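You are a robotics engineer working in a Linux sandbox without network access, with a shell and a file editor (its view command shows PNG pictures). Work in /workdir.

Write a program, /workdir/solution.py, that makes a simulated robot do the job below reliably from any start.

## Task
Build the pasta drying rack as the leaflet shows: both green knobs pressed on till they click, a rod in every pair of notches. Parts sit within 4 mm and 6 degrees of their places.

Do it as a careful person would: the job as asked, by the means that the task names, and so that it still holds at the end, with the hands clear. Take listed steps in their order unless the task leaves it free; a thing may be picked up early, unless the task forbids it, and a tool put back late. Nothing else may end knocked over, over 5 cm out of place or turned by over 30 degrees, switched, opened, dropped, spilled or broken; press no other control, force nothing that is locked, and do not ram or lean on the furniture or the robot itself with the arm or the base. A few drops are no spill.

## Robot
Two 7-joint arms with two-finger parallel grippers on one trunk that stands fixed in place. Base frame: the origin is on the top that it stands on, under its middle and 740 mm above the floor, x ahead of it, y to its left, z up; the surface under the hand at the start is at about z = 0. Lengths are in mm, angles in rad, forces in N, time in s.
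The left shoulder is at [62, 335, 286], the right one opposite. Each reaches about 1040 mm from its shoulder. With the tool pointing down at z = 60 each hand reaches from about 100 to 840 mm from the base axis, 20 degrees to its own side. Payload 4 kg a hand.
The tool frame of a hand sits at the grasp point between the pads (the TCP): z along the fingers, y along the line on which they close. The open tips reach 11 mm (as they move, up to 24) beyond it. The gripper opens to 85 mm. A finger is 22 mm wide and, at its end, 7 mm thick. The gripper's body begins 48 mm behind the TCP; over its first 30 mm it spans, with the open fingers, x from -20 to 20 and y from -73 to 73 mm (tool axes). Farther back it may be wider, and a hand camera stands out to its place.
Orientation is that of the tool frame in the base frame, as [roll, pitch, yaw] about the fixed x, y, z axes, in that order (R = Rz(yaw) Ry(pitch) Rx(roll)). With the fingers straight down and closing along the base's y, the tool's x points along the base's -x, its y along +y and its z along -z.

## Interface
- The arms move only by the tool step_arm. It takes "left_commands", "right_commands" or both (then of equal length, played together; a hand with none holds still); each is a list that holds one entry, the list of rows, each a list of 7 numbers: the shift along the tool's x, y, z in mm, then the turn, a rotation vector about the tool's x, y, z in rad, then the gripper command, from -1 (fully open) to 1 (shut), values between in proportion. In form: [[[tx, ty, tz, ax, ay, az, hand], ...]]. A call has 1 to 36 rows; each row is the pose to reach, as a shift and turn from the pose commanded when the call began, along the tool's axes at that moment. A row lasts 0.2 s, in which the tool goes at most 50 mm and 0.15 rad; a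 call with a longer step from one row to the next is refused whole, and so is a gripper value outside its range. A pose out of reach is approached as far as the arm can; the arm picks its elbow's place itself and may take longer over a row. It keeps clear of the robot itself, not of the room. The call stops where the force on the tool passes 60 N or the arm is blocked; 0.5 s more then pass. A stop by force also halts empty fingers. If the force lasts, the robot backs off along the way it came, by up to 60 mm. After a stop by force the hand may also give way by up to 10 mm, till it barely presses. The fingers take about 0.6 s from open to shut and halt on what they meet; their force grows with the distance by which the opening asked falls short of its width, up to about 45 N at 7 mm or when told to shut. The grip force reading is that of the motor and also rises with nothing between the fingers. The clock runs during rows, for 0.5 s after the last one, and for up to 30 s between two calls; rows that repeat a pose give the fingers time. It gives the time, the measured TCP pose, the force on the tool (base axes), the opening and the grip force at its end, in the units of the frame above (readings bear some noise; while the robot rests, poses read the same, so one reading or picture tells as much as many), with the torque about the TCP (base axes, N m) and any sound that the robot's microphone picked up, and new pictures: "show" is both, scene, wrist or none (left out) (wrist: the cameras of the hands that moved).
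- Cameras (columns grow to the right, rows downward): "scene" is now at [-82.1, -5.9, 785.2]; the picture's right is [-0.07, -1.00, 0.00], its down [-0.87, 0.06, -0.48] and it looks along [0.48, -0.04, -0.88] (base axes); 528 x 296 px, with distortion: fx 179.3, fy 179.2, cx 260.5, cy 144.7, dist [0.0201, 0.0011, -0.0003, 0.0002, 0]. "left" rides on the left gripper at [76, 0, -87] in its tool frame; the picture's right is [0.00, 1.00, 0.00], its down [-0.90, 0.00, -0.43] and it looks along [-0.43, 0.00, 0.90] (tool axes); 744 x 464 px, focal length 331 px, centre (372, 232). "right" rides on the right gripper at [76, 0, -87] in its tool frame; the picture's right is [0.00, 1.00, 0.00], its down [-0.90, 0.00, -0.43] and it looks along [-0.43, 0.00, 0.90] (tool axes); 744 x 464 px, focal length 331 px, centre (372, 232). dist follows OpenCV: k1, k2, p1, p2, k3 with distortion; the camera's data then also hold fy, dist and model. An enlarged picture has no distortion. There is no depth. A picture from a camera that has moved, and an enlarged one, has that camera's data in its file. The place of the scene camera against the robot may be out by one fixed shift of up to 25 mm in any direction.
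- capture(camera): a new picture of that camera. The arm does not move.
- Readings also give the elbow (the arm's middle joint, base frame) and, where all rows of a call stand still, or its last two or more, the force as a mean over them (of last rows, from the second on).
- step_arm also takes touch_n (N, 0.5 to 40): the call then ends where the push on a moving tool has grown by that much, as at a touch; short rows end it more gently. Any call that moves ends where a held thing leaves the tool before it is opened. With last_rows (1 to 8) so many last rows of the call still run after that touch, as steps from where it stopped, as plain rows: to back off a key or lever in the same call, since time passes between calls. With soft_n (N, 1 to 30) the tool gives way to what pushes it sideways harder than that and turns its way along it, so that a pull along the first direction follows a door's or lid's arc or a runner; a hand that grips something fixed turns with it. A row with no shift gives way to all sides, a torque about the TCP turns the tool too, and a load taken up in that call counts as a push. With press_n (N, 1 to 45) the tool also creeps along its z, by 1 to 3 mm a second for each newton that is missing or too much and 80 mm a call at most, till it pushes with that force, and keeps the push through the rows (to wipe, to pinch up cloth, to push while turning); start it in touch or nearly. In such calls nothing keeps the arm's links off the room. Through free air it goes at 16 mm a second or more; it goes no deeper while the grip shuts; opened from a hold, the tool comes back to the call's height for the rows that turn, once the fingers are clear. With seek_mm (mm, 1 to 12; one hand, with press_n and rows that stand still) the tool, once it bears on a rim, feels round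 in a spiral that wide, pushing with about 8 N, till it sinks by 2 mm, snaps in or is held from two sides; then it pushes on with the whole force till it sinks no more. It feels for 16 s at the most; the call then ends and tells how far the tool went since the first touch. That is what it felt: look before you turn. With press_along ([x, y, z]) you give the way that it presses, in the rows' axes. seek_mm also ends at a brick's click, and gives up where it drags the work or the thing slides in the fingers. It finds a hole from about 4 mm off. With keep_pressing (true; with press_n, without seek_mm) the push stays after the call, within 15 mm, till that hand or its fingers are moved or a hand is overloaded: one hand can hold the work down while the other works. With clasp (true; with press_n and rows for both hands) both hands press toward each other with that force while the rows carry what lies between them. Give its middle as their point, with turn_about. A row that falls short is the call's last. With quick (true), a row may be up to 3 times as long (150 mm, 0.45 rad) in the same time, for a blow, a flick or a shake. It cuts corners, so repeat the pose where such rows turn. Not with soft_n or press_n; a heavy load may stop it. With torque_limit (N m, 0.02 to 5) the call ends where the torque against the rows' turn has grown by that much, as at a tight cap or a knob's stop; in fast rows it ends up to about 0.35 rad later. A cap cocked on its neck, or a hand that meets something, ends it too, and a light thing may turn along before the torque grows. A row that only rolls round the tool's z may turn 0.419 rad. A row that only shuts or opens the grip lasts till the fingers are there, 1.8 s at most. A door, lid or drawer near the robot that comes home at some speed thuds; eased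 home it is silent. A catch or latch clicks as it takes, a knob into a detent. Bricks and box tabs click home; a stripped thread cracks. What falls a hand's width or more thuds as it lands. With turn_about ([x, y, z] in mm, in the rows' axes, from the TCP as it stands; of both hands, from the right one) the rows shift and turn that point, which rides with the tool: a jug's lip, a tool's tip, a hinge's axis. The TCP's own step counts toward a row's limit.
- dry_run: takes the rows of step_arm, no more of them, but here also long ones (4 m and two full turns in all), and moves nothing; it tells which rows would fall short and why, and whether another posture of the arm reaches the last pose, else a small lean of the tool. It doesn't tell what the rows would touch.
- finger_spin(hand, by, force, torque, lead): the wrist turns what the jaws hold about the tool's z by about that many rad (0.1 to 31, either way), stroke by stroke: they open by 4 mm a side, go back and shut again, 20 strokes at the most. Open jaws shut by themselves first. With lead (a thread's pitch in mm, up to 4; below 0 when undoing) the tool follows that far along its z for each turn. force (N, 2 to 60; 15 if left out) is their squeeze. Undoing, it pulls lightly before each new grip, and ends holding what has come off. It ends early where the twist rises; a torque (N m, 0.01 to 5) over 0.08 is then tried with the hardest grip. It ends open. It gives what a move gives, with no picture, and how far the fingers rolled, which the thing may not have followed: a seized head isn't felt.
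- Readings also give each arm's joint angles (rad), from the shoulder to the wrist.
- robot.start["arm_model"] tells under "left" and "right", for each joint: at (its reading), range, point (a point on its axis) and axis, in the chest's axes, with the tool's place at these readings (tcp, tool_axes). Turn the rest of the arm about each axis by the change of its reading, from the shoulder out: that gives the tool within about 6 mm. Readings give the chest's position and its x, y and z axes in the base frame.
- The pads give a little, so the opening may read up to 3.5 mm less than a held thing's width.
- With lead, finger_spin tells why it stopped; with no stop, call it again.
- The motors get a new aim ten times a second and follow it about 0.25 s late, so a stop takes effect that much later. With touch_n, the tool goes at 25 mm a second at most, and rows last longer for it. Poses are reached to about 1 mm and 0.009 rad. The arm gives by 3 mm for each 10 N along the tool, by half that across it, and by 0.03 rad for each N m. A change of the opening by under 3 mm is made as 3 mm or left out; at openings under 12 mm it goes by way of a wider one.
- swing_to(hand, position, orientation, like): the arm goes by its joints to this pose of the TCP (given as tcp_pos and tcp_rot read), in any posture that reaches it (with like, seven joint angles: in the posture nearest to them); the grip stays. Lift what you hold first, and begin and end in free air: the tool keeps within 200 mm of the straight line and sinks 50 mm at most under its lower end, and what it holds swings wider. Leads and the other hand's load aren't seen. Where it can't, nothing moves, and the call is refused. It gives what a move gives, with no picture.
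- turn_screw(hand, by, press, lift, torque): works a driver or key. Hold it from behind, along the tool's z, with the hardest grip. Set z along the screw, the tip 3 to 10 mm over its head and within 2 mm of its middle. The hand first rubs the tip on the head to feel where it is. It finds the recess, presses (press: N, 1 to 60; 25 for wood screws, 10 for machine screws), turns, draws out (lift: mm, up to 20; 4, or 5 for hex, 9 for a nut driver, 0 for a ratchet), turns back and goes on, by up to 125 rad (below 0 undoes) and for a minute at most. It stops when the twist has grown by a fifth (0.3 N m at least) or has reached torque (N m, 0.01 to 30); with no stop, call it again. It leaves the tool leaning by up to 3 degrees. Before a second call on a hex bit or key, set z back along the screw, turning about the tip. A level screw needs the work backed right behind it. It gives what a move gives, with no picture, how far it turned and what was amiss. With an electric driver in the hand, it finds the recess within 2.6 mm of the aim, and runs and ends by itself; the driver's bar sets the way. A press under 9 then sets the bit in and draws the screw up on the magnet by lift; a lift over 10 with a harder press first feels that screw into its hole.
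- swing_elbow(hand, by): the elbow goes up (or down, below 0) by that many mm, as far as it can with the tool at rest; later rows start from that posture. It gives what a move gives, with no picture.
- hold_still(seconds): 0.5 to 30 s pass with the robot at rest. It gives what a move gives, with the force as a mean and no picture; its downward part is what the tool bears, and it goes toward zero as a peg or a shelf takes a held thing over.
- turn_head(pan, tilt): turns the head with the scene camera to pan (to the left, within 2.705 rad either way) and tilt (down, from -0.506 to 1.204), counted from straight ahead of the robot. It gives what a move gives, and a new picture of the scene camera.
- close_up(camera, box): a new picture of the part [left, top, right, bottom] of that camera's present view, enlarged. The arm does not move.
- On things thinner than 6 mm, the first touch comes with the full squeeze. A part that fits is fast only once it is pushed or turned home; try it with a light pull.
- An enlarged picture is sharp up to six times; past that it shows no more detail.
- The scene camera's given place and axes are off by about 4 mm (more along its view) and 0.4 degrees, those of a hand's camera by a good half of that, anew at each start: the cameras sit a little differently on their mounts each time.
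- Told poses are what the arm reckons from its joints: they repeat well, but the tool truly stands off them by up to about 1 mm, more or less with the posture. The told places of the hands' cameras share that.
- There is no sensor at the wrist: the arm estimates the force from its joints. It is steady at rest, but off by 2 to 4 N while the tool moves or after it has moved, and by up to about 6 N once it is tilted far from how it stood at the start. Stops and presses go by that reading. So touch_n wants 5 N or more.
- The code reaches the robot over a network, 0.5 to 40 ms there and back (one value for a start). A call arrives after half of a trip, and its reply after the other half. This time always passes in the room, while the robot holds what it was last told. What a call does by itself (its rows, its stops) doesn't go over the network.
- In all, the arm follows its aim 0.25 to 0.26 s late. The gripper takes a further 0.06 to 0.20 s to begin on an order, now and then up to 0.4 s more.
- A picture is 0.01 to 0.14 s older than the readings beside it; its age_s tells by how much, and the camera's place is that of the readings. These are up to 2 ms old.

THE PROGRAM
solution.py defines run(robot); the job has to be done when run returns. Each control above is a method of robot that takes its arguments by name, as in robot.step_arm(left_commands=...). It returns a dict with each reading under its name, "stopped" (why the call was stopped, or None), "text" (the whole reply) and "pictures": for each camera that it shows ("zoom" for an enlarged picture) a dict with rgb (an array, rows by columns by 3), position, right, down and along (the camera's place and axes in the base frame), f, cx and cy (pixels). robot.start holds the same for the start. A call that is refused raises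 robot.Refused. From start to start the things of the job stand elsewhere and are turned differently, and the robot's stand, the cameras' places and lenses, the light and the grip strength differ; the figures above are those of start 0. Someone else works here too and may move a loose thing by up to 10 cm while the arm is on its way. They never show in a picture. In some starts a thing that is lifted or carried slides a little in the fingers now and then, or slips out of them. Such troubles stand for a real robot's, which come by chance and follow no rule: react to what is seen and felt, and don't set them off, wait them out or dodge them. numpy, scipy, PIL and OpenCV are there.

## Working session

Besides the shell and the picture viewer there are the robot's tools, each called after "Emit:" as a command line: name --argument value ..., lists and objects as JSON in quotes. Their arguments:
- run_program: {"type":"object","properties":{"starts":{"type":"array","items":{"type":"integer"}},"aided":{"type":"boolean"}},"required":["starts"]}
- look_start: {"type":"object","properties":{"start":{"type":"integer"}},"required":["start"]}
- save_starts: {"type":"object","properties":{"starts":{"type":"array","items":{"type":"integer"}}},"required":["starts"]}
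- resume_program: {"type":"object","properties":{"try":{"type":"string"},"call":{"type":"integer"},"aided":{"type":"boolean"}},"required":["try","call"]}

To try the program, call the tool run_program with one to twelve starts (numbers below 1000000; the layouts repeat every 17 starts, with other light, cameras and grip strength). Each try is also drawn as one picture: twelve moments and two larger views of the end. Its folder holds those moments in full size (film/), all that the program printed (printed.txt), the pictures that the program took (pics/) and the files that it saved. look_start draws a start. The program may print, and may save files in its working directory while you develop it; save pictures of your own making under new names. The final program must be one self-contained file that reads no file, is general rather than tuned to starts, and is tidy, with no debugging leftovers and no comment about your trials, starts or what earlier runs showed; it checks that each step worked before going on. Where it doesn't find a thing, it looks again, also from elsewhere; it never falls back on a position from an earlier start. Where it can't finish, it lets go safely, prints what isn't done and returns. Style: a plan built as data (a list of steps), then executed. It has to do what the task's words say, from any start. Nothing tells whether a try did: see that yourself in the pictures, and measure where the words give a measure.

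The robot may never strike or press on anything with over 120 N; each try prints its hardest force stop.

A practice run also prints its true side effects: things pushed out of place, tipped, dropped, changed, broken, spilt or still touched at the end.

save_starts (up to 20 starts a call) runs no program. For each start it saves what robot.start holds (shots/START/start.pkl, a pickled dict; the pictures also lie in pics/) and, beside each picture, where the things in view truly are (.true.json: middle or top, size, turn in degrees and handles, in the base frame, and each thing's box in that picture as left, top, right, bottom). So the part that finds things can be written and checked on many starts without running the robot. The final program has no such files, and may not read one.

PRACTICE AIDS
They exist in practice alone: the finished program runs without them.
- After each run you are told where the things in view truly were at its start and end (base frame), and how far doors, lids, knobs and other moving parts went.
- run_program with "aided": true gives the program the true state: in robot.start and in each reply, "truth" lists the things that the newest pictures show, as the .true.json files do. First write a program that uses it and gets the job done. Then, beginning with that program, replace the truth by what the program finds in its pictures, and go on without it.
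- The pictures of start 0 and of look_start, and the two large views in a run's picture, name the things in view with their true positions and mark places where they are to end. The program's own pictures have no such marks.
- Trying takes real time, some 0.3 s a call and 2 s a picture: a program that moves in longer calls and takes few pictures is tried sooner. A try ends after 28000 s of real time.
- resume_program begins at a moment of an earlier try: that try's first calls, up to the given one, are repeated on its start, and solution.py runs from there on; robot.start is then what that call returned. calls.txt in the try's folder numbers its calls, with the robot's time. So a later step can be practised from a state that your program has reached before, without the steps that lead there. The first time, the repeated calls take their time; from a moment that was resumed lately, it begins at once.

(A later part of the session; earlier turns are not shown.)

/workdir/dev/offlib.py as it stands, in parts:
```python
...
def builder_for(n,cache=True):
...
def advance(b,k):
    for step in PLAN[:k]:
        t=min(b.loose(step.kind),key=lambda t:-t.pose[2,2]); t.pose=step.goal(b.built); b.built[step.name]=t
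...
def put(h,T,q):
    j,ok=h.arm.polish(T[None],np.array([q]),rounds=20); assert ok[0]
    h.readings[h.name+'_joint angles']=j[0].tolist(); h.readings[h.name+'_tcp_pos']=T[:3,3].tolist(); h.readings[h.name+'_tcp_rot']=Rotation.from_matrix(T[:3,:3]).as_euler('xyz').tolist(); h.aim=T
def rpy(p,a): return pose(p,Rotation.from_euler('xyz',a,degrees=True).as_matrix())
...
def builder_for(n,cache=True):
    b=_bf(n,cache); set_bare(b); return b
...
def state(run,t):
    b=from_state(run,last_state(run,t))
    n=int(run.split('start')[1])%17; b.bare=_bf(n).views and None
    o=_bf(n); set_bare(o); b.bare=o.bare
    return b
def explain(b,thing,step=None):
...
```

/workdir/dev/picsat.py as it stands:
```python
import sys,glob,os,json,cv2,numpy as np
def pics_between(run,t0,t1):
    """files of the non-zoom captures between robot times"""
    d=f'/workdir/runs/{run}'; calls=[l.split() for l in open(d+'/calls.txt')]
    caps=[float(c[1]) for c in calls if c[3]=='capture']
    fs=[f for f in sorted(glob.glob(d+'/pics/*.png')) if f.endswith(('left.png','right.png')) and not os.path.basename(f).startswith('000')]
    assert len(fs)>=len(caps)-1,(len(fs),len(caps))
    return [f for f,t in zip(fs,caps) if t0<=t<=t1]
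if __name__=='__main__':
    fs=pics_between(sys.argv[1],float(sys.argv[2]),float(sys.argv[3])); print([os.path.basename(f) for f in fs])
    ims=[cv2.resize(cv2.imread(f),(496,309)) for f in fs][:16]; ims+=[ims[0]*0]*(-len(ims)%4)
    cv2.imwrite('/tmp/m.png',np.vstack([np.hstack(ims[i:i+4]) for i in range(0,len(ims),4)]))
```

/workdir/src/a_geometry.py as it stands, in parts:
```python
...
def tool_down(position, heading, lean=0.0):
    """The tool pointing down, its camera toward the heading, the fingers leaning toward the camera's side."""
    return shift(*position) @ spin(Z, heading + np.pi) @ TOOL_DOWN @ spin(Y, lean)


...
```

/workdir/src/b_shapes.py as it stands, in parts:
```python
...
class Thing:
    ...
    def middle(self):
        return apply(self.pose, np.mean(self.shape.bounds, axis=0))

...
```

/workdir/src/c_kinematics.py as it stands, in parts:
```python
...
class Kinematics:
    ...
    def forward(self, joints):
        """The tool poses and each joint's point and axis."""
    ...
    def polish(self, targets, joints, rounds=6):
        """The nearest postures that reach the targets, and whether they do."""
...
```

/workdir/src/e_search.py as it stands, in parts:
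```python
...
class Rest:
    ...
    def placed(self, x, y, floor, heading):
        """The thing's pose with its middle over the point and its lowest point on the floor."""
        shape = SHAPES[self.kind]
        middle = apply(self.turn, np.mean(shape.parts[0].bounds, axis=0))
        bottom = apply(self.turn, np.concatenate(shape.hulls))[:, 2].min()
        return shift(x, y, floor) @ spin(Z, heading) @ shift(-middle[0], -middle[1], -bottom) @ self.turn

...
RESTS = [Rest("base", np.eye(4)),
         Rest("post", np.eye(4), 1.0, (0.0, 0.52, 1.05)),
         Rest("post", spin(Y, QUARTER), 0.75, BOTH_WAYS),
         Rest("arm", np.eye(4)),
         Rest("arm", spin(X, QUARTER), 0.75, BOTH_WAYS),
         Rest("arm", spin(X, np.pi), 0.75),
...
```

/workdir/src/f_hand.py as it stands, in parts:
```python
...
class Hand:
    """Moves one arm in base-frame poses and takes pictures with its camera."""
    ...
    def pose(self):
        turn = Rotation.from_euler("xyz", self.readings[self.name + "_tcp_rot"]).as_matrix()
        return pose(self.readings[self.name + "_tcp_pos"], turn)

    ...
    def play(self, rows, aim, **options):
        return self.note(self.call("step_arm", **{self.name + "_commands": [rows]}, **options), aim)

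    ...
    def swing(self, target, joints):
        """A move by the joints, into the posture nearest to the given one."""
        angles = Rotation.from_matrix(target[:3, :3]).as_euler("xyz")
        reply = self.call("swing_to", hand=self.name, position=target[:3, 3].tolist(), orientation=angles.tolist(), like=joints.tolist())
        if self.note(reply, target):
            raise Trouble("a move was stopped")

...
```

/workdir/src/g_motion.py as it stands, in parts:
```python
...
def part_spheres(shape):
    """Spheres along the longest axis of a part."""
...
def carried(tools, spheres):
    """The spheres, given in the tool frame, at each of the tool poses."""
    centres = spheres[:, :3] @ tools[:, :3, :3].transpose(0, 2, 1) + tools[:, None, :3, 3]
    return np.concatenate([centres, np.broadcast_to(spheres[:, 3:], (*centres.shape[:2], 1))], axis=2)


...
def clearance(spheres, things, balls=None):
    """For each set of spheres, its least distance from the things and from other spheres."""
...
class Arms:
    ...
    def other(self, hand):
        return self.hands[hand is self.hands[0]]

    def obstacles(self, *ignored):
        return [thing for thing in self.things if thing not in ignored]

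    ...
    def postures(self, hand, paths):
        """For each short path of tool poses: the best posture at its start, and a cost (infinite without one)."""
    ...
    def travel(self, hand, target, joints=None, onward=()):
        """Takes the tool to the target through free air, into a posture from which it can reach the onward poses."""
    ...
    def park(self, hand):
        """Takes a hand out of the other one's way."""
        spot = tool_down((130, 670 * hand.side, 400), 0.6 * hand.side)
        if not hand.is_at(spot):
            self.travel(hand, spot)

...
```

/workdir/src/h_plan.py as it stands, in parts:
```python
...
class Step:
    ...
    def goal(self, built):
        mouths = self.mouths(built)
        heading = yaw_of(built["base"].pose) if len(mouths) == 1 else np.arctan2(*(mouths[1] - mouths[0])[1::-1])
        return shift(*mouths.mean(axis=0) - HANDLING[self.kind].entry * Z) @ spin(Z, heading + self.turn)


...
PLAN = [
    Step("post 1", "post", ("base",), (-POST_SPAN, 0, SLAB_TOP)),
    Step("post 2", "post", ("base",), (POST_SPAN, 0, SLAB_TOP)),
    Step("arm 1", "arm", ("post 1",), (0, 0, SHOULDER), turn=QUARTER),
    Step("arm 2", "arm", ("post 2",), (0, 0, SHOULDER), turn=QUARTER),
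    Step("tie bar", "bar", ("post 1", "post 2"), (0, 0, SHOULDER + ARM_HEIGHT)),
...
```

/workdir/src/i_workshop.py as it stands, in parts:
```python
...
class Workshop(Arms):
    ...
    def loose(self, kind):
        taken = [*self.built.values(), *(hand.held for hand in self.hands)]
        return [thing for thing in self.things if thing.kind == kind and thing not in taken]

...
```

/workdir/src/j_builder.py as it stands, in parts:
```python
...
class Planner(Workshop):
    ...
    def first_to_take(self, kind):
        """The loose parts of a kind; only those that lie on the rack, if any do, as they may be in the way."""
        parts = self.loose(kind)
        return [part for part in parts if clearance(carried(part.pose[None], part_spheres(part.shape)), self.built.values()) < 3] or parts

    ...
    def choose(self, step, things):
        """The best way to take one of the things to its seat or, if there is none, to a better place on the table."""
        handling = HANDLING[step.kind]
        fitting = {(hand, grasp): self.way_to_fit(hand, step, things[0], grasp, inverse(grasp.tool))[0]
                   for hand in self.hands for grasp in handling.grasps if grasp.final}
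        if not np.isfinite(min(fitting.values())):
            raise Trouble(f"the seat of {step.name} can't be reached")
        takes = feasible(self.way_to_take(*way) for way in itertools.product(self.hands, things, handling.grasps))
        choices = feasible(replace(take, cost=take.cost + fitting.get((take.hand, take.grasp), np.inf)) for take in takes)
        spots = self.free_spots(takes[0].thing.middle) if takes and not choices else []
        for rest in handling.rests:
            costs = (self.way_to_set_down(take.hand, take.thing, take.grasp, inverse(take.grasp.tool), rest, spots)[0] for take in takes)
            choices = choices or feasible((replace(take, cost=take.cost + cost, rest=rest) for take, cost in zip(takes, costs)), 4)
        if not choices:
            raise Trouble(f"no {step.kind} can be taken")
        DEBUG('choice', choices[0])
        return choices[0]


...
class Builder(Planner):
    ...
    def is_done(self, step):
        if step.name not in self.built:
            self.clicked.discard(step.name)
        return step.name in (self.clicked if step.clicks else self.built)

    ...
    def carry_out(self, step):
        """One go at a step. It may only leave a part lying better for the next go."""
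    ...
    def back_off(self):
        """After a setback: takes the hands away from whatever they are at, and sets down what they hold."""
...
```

View /tmp/m.png

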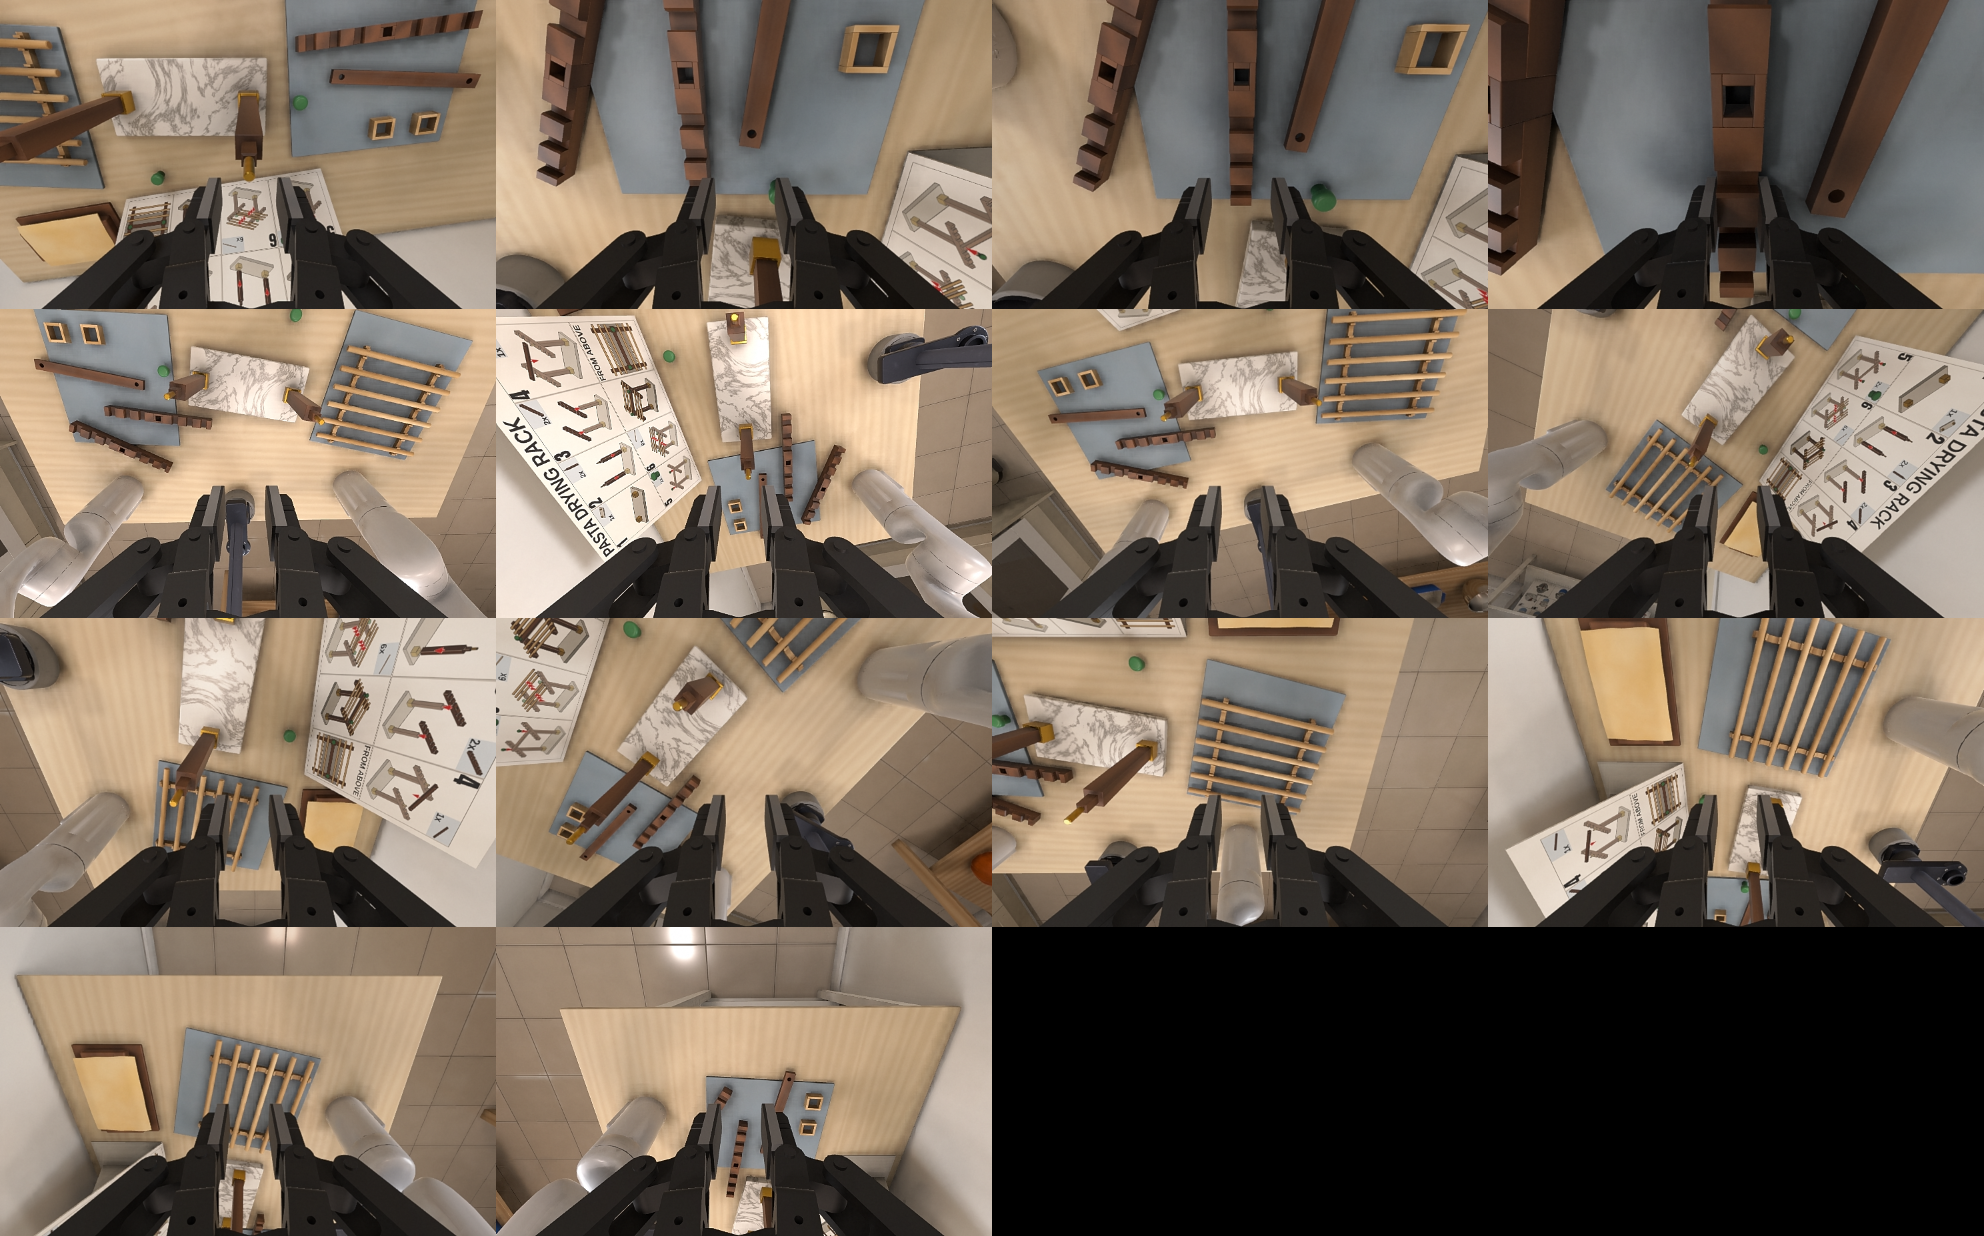

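```bash
cd /workdir && awk '{print $4}' runs/021_start55/calls.txt | sort | uniq -c; ls runs/021_start55/pics | sed 's/[0-9]*_//' | sort | uniq -c; ls runs/021_start55/pics | sort -n | tail -4; ls runs/021_start55/pics | sort -n | head -12; cat runs/021_start55/pics/303_left.json | head -c 700
```

```text
    278 capture
     75 close_up
    296 hold_still
    561 step_arm
      5 swing_to
    134 left.json
    134 left.png
    146 right.json
    146 right.png
      1 scene.json
      1 scene.png
     75 zoom.json
     75 zoom.png
1270_left.json
1270_left.png
1273_left.json
1273_left.png
000_left.json
000_left.png
000_right.json
000_right.png
000_scene.json
000_scene.png
006_right.json
006_right.png
010_right.json
010_right.png
013_right.json
013_right.png
{"position": [300.2, 635.4, 467.2], "right": [1.0, -0.0045, -0.0025], "down": [-0.0031, -0.9038, 0.4279], "along": [-0.0042, -0.4279, -0.9038], "f": 330.8, "cx": 372.0, "cy": 232.0, "age_s": 0.024}
```

```bash
cd /workdir && sed -i "s|fs=\[f for f in sorted(glob.glob(d+'/pics/\*.png'))|fs=[f for f in sorted(glob.glob(d+'/pics/*.png'),key=lambda f:int(os.path.basename(f).split('_')[0]))|" dev/picsat.py && python3 dev/picsat.py 021_start55 915 1003
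```

```text
['647_left.png', '652_left.png', '656_right.png', '659_right.png', '662_right.png', '665_right.png', '668_right.png', '671_right.png', '674_right.png', '678_left.png', '681_left.png', '685_left.png', '688_left.png', '691_left.png']
```

View /tmp/m.png

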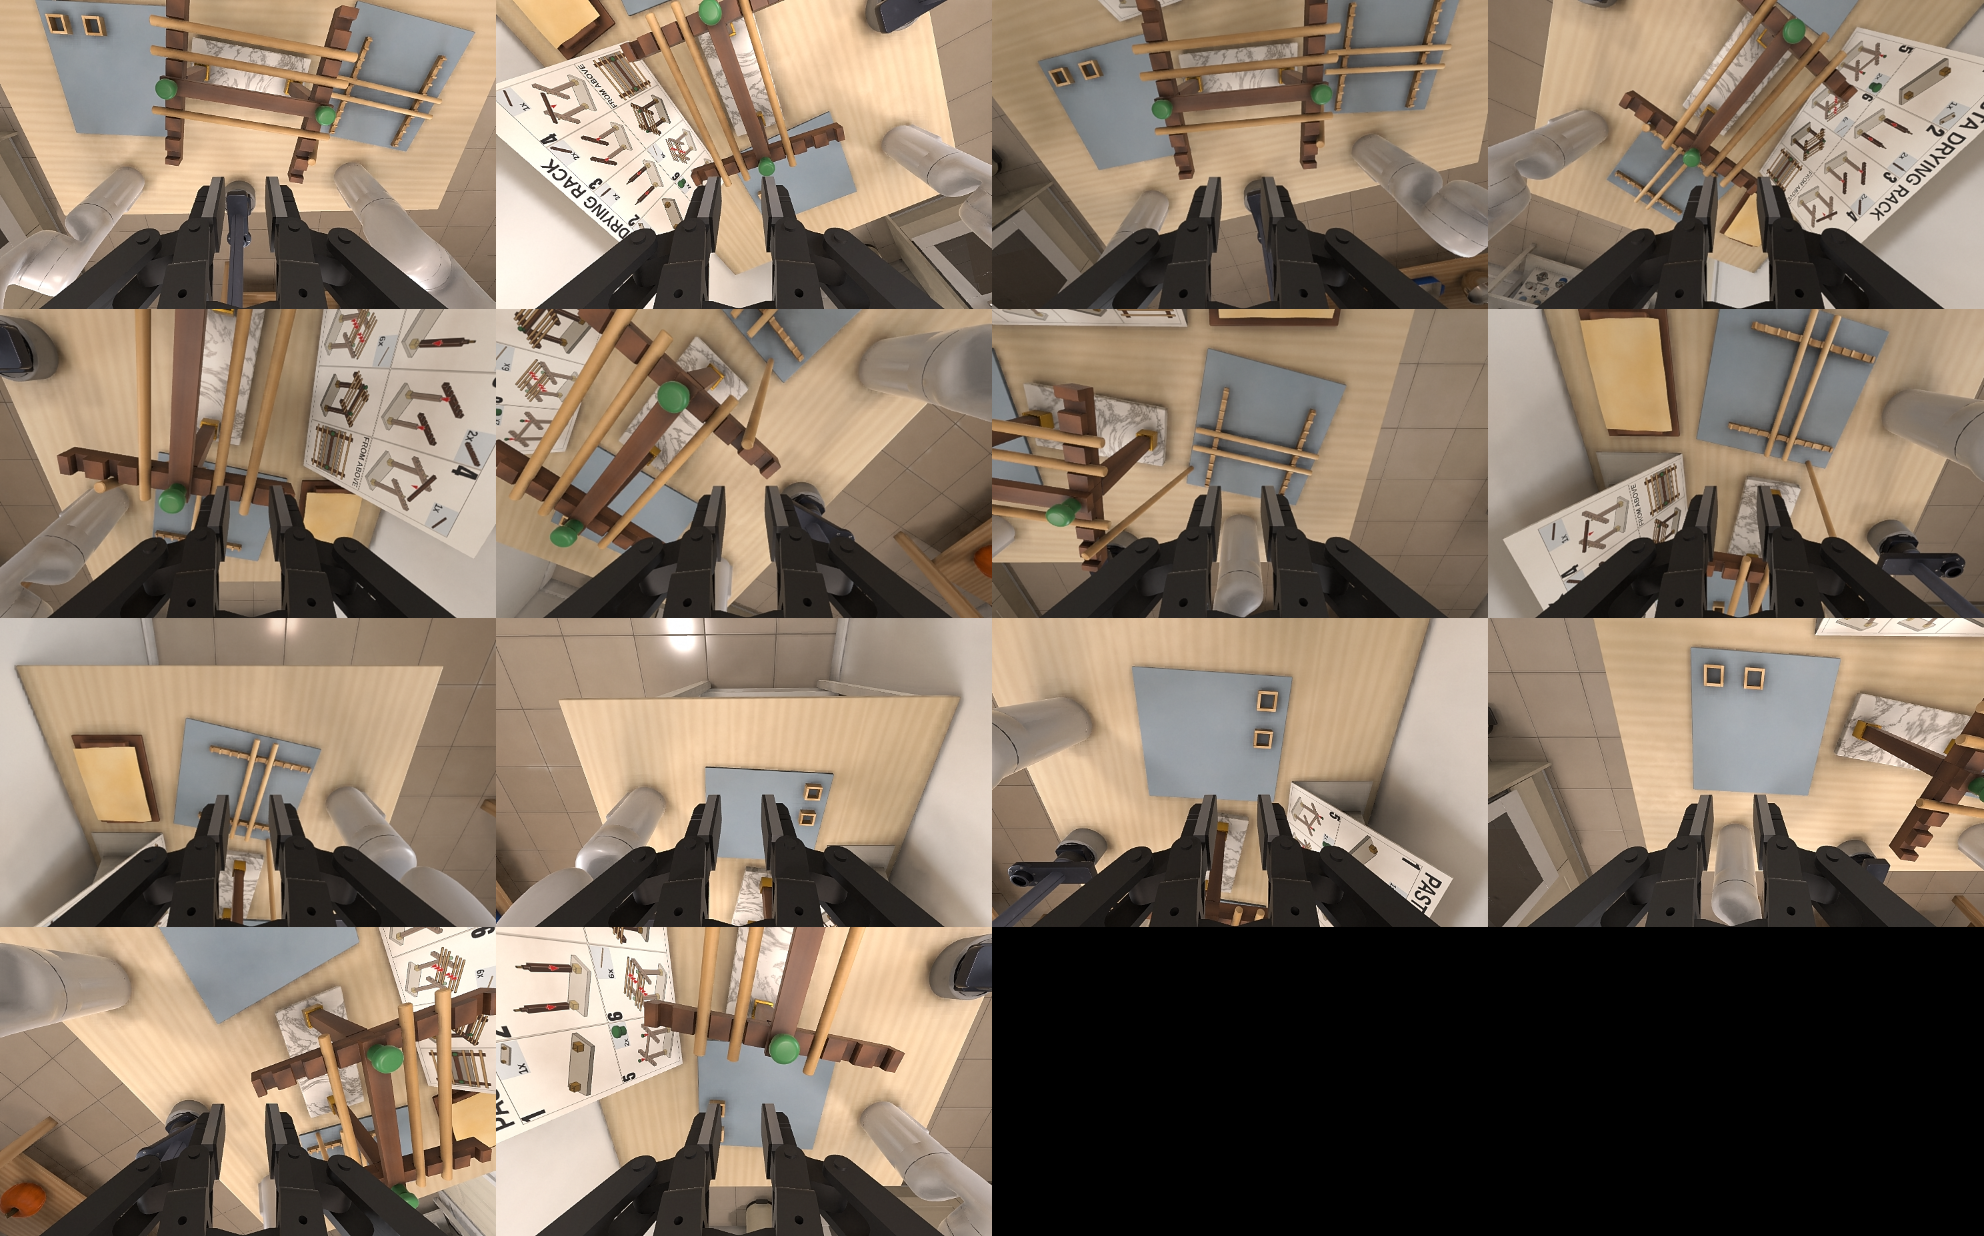

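```bash
cd /workdir && cat > /tmp/e1.py <<'E'
exec(open('/workdir/dev/offlib.py').read())
for run,t,kind,sn in (('021_start56',830,'knob','knob 1'),('021_start58',890,'rod','rod 4')):
    b=state(run,t); step=[s for s in PLAN if s.name==sn][0]
    print(run,[(x.kind,x.middle.round().tolist()) for x in b.things])
    for th in b.first_to_take(kind): explain(b,th,step)
E
OMP_NUM_THREADS=1 python3 /tmp/e1.py; python3 dev/picsat.py 021_start56 735 821
```

```text
021_start56 [('wall', [1095.0, 0.0, 750.0]), ('holder', [461.0, 347.0, 17.0]), ('holder', [463.0, 423.0, 17.0]), ('leaflet', [610.0, 20.0, 137.0]), ('base', [313.0, 39.0, 26.0]), ('post', [226.0, -19.0, 146.0]), ('post', [401.0, 98.0, 147.0]), ('arm', [226.0, -19.0, 235.0]), ('arm', [401.0, 98.0, 235.0]), ('bar', [314.0, 40.0, 254.0]), ('knob', [525.0, 103.0, 13.0]), ('knob', [519.0, 83.0, 14.0]), ('rod', [338.0, -301.0, 22.0]), ('rod', [376.0, -285.0, 24.0]), ('rod', [184.0, -344.0, 26.0]), ('rod', [298.0, -308.0, 24.0]), ('rod', [260.0, -319.0, 25.0]), ('rod', [222.0, -331.0, 25.0])]
THING knob [524.91 103.22  -0.31] rpy[ 0.   -0.01  3.1 ] middle [524.9 103.2  12.7]
   0 (0, 20) d13.6 lean 0.00 final True n 48 room -7.7 leaflet[610  20 137] at 5 reach [None, None] fit [1.5, 1.6]
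   1 (0, 20) d11.0 lean 0.35 final True n 48 room -5.2 leaflet[610  20 137] at 5 reach [None, None] fit [1.7, 1.8]
   2 (0, 20) d11.0 lean -0.35 final True n 48 room -5.2 leaflet[610  20 137] at 5 reach [None, None] fit [1.6, 1.7]
  12 (-2.6, 18) d7.0 lean -0.61 final False n 48 room -4.8 leaflet[610  20 137] at 5 reach [None, None] fit 
THING knob [518.51  82.64  26.85] rpy[-180.     -0.     -0.21] middle [518.5  82.6  13.9]
   9 (0, 3) d4.5 lean -2.18 final False n 48 room -6.5 arm[401  98 235] at 6 reach [None, None] fit 
021_start58 [('wall', [1095.0, 0.0, 750.0]), ('holder', [427.0, 366.0, 17.0]), ('holder', [425.0, 441.0, 17.0]), ('leaflet', [610.0, 20.0, 138.0]), ('base', [306.0, 27.0, 26.0]), ('post', [412.0, 24.0, 147.0]), ('post', [202.0, 30.0, 147.0]), ('arm', [412.0, 25.0, 236.0]), ('arm', [201.0, 30.0, 235.0]), ('bar', [306.0, 27.0, 254.0]), ('knob', [411.0, 24.0, 273.0]), ('knob', [202.0, 31.0, 274.0]), ('rod', [307.0, 68.0, 244.0]), ('rod', [306.0, -13.0, 245.0]), ('rod', [309.0, 102.0, 244.0]), ('rod', [242.0, -94.0, 6.0]), ('rod', [313.0, -332.0, 27.0]), ('rod', [334.0, -244.0, 13.0])]
THING rod [241.79 -93.7    6.3 ] rpy[ 0.    0.23 20.82] middle [241.8 -93.7   6.3]
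   0 (-50, 0) d12.0 lean 0.00 final True n 20 room -9.7 floor at 5 reach [None, None] fit [3.1, 3.1]
   1 (-50, 0) d4.5 lean 0.00 final True n 20 room -2.4 floor at 5 reach [None, None] fit [3.1, 3.1]
   2 (-70, 0) d4.5 lean 0.00 final True n 20 room -2.3 floor at 5 reach [None, None] fit [3.0, 3.1]
   3 (-50, 0) d1.8 lean -0.30 final True n 20 room -7.2 arm[201  30 235] at 6 reach [None, None] fit [3.0, 3.0]
   4 (-50, 0) d1.8 lean 0.30 final True n 20 room -2.9 floor at 5 reach [None, None] fit [4.2, 4.0]
   5 (0, 0) d4.5 lean 0.00 final False n 20 room -2.6 floor at 5 reach [None, None] fit 
   6 (-105, 0) d4.5 lean 0.00 final False n 20 room -1.2 arm[201  30 235] at 1 reach [None, None] fit 
   7 (50, 0) d4.5 lean 0.00 final False n 20 room -2.4 floor at 5 reach [None, None] fit 
   8 (105, 0) d4.5 lean 0.00 final False n 20 room -2.2 floor at 5 reach [None, None] fit 
['483_left.png', '486_left.png', '490_right.png', '494_right.png', '497_right.png', '501_right.png', '504_right.png', '507_right.png', '510_right.png', '514_left.png', '517_left.png', '520_left.png', '523_left.png', '526_left.png']
```

View /tmp/m.png

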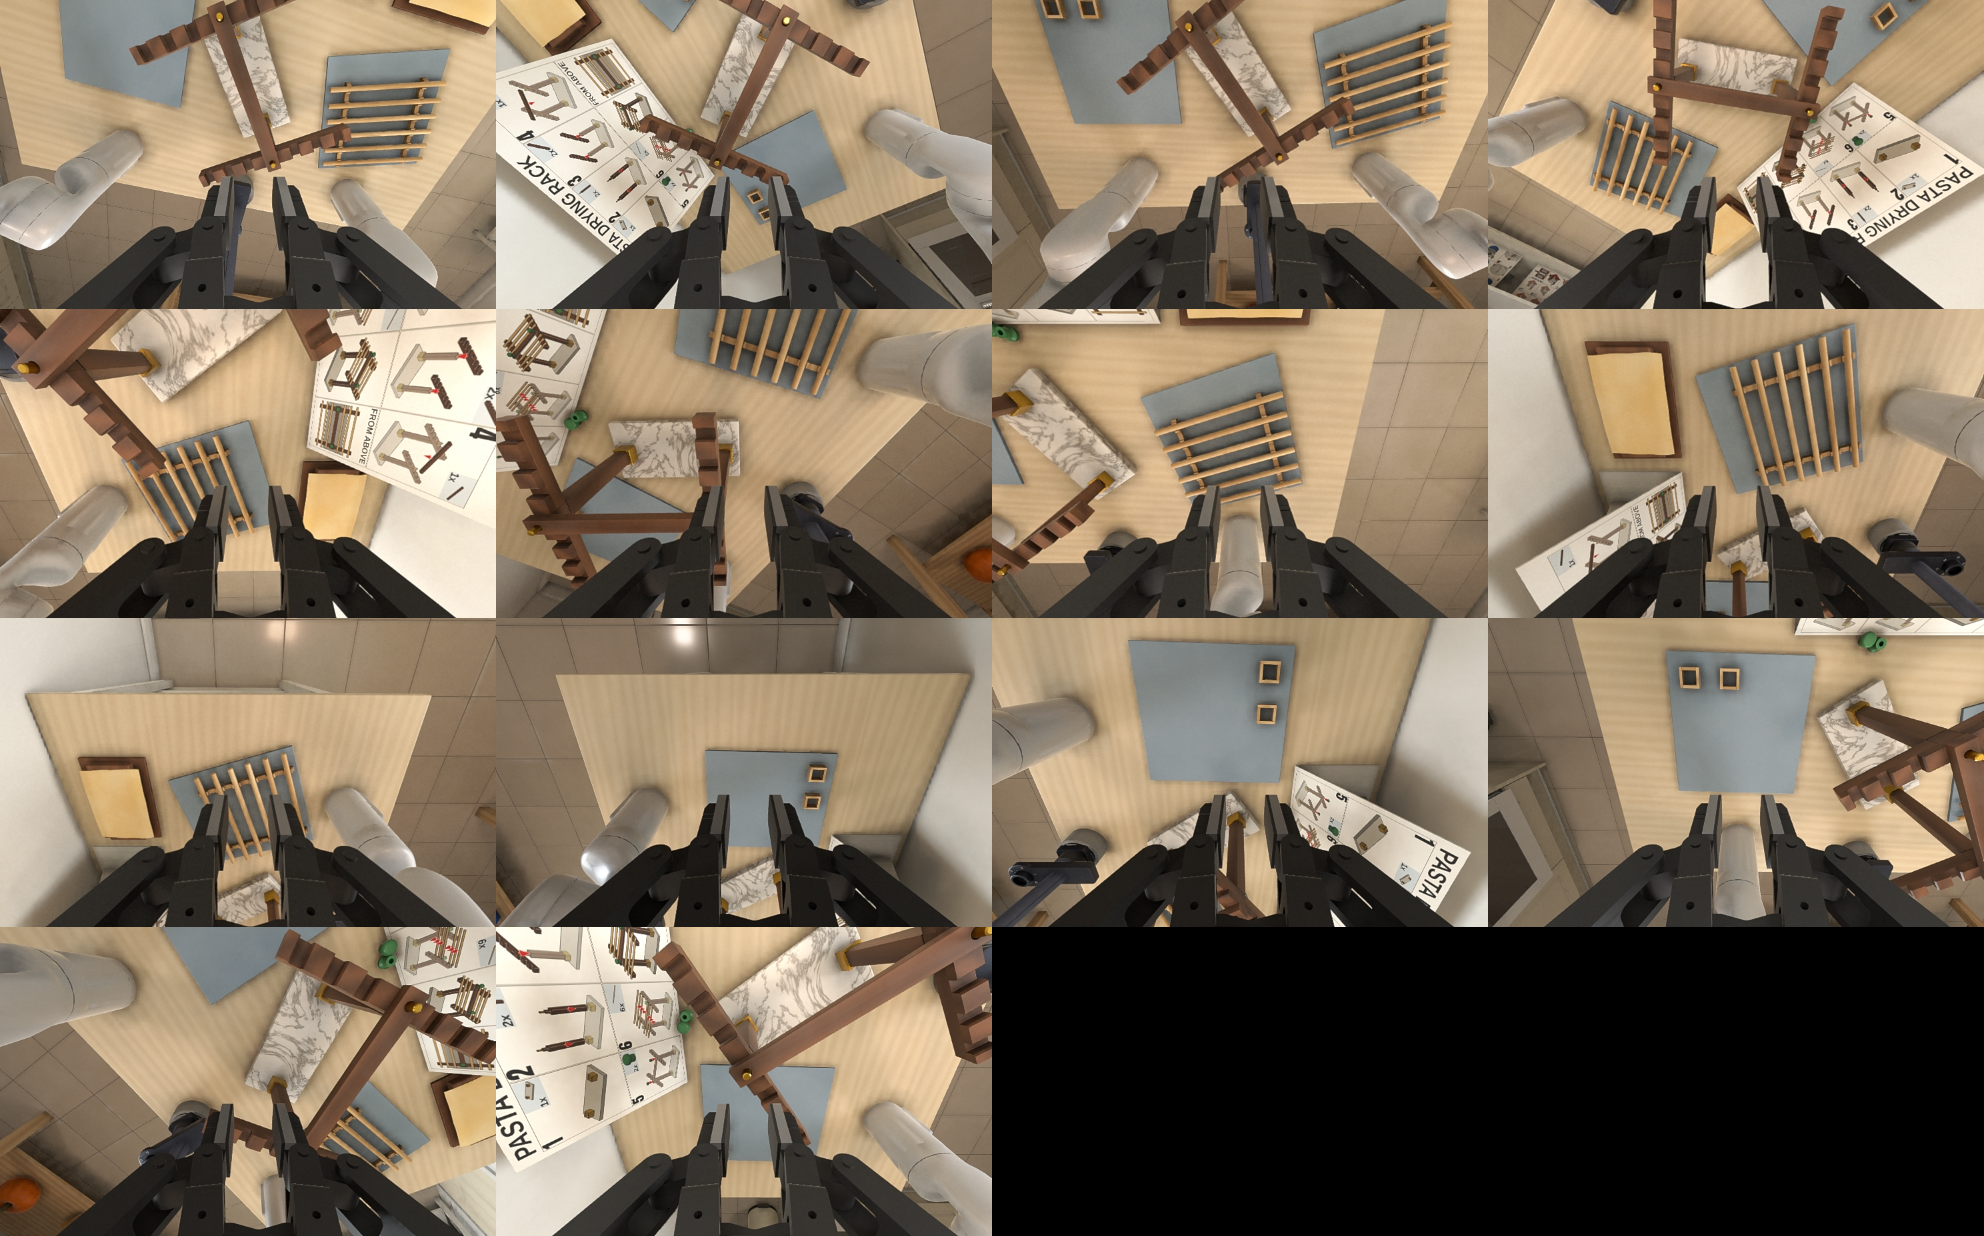

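```bash
cd /workdir && cp -r src src_bak_021 && cat > dev/sim.py <<'E'
# kinematic stand-in for the robot: no vision, no contact
exec(open('/workdir/dev/offlib.py').read())
def _set(h,q):
    T=h.arm.forward(q[None])[0][0]; r=h.readings
    r[h.name+'_joint angles']=q.tolist(); r[h.name+'_tcp_pos']=T[:3,3].tolist(); r[h.name+'_tcp_rot']=Rotation.from_matrix(T[:3,:3]).as_euler('xyz').tolist()
def _call(h,control,**a):
    q=h.joints
    if control=='step_arm':
        for row in a[h.name+'_commands'][0]:
            j,ok=h.arm.polish((h.aim@pose(row[:3],row[3:6]))[None],q[None],rounds=5)
            if not ok[0] or min((j[0]-h.arm.low).min(),(h.arm.high-j[0]).min())<0: break
            q=j[0]
        h.readings[h.name+'_width']=max(h.opening,getattr(h,'simw',0) if h.opening==0 else 0)
    if control=='swing_to':
        q=h.arm.polish(pose(a['position'],Rotation.from_euler('xyz',a['orientation']).as_matrix())[None],np.array([a['like']]),rounds=10)[0][0]
    _set(h,q); return {'text':'','stopped':None}
Hand.call=_call
class Sim(Builder):
    def look(self,*a,**k): return []
    def examine(self,choice):
        self.park(self.other(choice.hand)); choice.hand.opening=choice.grasp.opening; choice.hand.simw=choice.grasp.width
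        for k in (0,1): self.travel(choice.hand,choice.path[k],None if k else choice.joints,list(choice.path[k+1:]))
        self.story.append(f'{choice.hand.name[0]}:{choice.grasp.point},{choice.grasp.lean:.2f}')
    def measure_grip(self,hand,views): hand.held.pose=hand.pose@hand.grip
    def measure_mates(self,*a): pass
    def press_home(self,hand,step): self.clicked.add(step.name)
    def confirm(self,hand,step,part): part.pose=step.goal(self.built); self.built[step.name]=part
def sim_for(n):
    o=builder_for(n); o.__class__=Sim; o.story=[]; o.views=[]
    for h in o.hands:
        T=tool_down((130,670*h.side,400),0.6*h.side); _set(h,o.postures(h,T[None,None])[0][0]); h.aim=h.pose; h.opening=24
    return o
import copy
_L={}
def scene(seed,kinds):
    r=np.random.default_rng(seed); n=int(r.integers(17))
    if n not in _L: _L[n]=sim_for(n)
    b=copy.deepcopy(_L[n]); kind=kinds[seed%len(kinds)]
    ks=[i for i,s in enumerate(PLAN) if s.kind==kind]; advance(b,ks[-1]); step=PLAN[ks[-1]]
    th=b.loose(kind)[0]; rests=[x for x in RESTS if x.kind==kind and x.odds>0.5]
    if kind=='post': rests=rests[1:]
    rest=rests[r.integers(len(rests))]; by=b.built['base'].pose[1,3]
    while True:
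        th.pose=rest.placed(r.uniform(90,545),by+r.uniform(-330,330),0,r.uniform(-np.pi,np.pi))
        sp=carried(th.pose[None],part_spheres(th.shape))
        if clearance(sp,b.obstacles(th),b.stands)[0]>-2 and sp[0,:,0].min()>-20 and sp[0,:,0].max()<545: break
    return b,step,th,n,RESTS.index(rest)
def trial(seed,kinds):
    b,step,th,n,ri=scene(seed,kinds); t0=time.time(); start=th.middle.round().astype(int).tolist(); hd=np.degrees(th.heading); errs=0
    for go in range(8):
        try: b.carry_out(step)
        except Trouble as e:
            b.story.append('!'+str(e)); b.setbacks+=1; errs+=1; b.back_off()
            for h in b.hands:
                with suppress(Trouble): b.park(h)
            if errs>=3 or 'can be taken' in str(e): break
        if b.is_done(step): break
    print('OK  ' if b.is_done(step) else 'FAIL',seed,step.kind,'rest',ri,'layout',n,start,f'{hd:.0f} {time.time()-t0:.0f}s',' '.join(b.story),flush=True)
if __name__=='__main__':
    kinds=sys.argv[1].split(',')
    for seed in (range(int(sys.argv[2]),int(sys.argv[3])) if sys.argv[2]!='s' else map(int,sys.argv[3:])): trial(seed,kinds)
E
export OMP_NUM_THREADS=1 OPENBLAS_NUM_THREADS=1; (timeout 550 python3 dev/sim.py post,arm,bar,knob,rod 0 100 > /tmp/s1.out 2>&1 &) ; timeout 550 python3 dev/sim.py post,arm,bar,knob,rod 100 200 > /tmp/s2.out 2>&1; cat /tmp/s1.out /tmp/s2.out | awk '{print $1,$3}' | sort | uniq -c; grep -h "FAIL\|!" /tmp/s1.out /tmp/s2.out | cut -c1-220; tail -3 /tmp/s1.out
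```

```text
     17 FAIL arm
     14 FAIL bar
      2 FAIL knob
      4 FAIL post
      1 FAIL rod
     23 OK arm
     25 OK bar
     37 OK knob
     36 OK post
     38 OK rod
FAIL 1 arm rest 4 layout 8 [151, -74, 11] -107 0s !no arm can be taken
FAIL 7 bar rest 8 layout 16 [227, 492, 11] -178 1s !no bar can be taken
FAIL 17 bar rest 8 layout 12 [206, 38, 11] -150 0s !no bar can be taken
FAIL 26 arm rest 4 layout 14 [340, 91, 11] -59 1s !no arm can be taken
FAIL 27 bar rest 8 layout 0 [181, -208, 11] 160 48s !there is no free way !there is no free way !there is no free way
FAIL 31 arm rest 5 layout 9 [121, 115, 13] -10 51s !there is no free way !there is no free way !there is no free way
FAIL 37 bar rest 8 layout 2 [119, -187, 11] -141 0s !no bar can be taken
FAIL 46 arm rest 5 layout 8 [125, -160, 13] 44 0s !no arm can be taken
FAIL 47 bar rest 8 layout 1 [178, -112, 11] -158 0s !no bar can be taken
FAIL 50 post rest 2 layout 13 [410, -342, 12] -95 0s !no post can be taken
FAIL 56 arm rest 5 layout 6 [132, 95, 13] 99 0s !no arm can be taken
FAIL 57 bar rest 8 layout 1 [303, 40, 11] -57 1s !no bar can be taken
FAIL 61 arm rest 4 layout 7 [388, -145, 11] -13 0s !no arm can be taken
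FAIL 62 bar rest 8 layout 7 [405, 308, 11] 5 1s !no bar can be taken
FAIL 76 arm rest 5 layout 9 [269, 268, 13] -53 0s !no arm can be taken
FAIL 87 bar rest 8 layout 10 [129, 178, 11] 74 0s !no bar can be taken
FAIL 90 post rest 2 layout 11 [154, -365, 12] -95 0s !no post can be taken
FAIL 92 bar rest 8 layout 7 [125, -72, 11] -60 0s !no bar can be taken
FAIL 96 arm rest 5 layout 14 [107, 151, 13] -64 0s !no arm can be taken
FAIL 106 arm rest 5 layout 9 [404, -301, 13] -86 0s !no arm can be taken
FAIL 107 bar rest 8 layout 1 [223, -135, 11] -134 0s !no bar can be taken
FAIL 117 bar rest 8 layout 2 [162, 90, 11] -50 0s !no bar can be taken
OK   121 arm rest 4 layout 4 [226, 180, 11] 29 23s l:(92, 4.0),0.87 r:(92, 2.0),0.87 !there is no free way l:(92, 13),0.00
FAIL 122 bar rest 8 layout 14 [124, 130, 11] 153 1s !no bar can be taken
FAIL 128 knob rest 10 layout 12 [126, 27, 12] 151 0s !no knob can be taken
FAIL 131 arm rest 4 layout 7 [253, -132, 11] -171 0s !no arm can be taken
OK   138 knob rest 10 layout 10 [447, -35, 12] 158 11s l:(0, 19.5),1.72 !there is no free way r:(-2.6, 18),-0.61 l:(0, 20),0.00
FAIL 141 arm rest 5 layout 6 [259, 162, 13] -179 0s !no arm can be taken
FAIL 146 arm rest 5 layout 14 [299, 77, 13] -53 0s !no arm can be taken
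OK   147 bar rest 8 layout 0 [115, 196, 11] -163 27s l:(92, 4.0),0.87 r:(92, 9.0),0.87 !there is no free way !there is no free way l:(-30, 6),0.00
FAIL 150 post rest 2 layout 8 [466, -151, 12] -118 4s !a pose is out of reach !a pose is out of reach !a pose is out of reach
OK   151 arm rest 4 layout 12 [106, 266, 11] 33 29s l:(92, 4.0),0.87 r:(92, 2.0),0.87 !there is no free way r:(57, 13),0.00
FAIL 152 bar rest 7 layout 11 [209, -380, 6] 14 0s !no bar can be taken
FAIL 159 rod rest 12 layout 14 [136, -412, 6] -122 1s !no rod can be taken
OK   162 bar rest 7 layout 9 [92, 63, 6] -93 8s r:(-60, 6),0.00 !there is no free way r:(-30, 6),0.00
FAIL 163 knob rest 11 layout 7 [102, 72, 13] 17 0s !no knob can be taken
FAIL 166 arm rest 5 layout 15 [167, 141, 13] -97 0s !no arm can be taken
FAIL 176 arm rest 5 layout 3 [157, 325, 13] 133 0s !no arm can be taken
FAIL 181 arm rest 5 layout 11 [151, -194, 13] -82 0s !no arm can be taken
FAIL 186 arm rest 4 layout 0 [167, -5, 11] 94 1s !no arm can be taken
FAIL 190 post rest 2 layout 5 [105, 187, 12] -154 58s !there is no free way !there is no free way !there is no free way
FAIL 196 arm rest 5 layout 4 [102, 111, 13] -43 1s !no arm can be taken
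FAIL 197 bar rest 8 layout 15 [236, 260, 11] 174 0s !no bar can be taken
OK   94 rod rest 12 layout 0 [317, 131, 6] 134 2s r:(-50, 0),0.00
OK   95 post rest 2 layout 7 [461, 158, 12] -71 6s l:(0, 40),1.57 l:(-3, 140),-0.80 r:(0, 190),0.00
FAIL 96 arm rest 5 layout 14 [107, 151, 13] -64 0s !no arm can be taken
```

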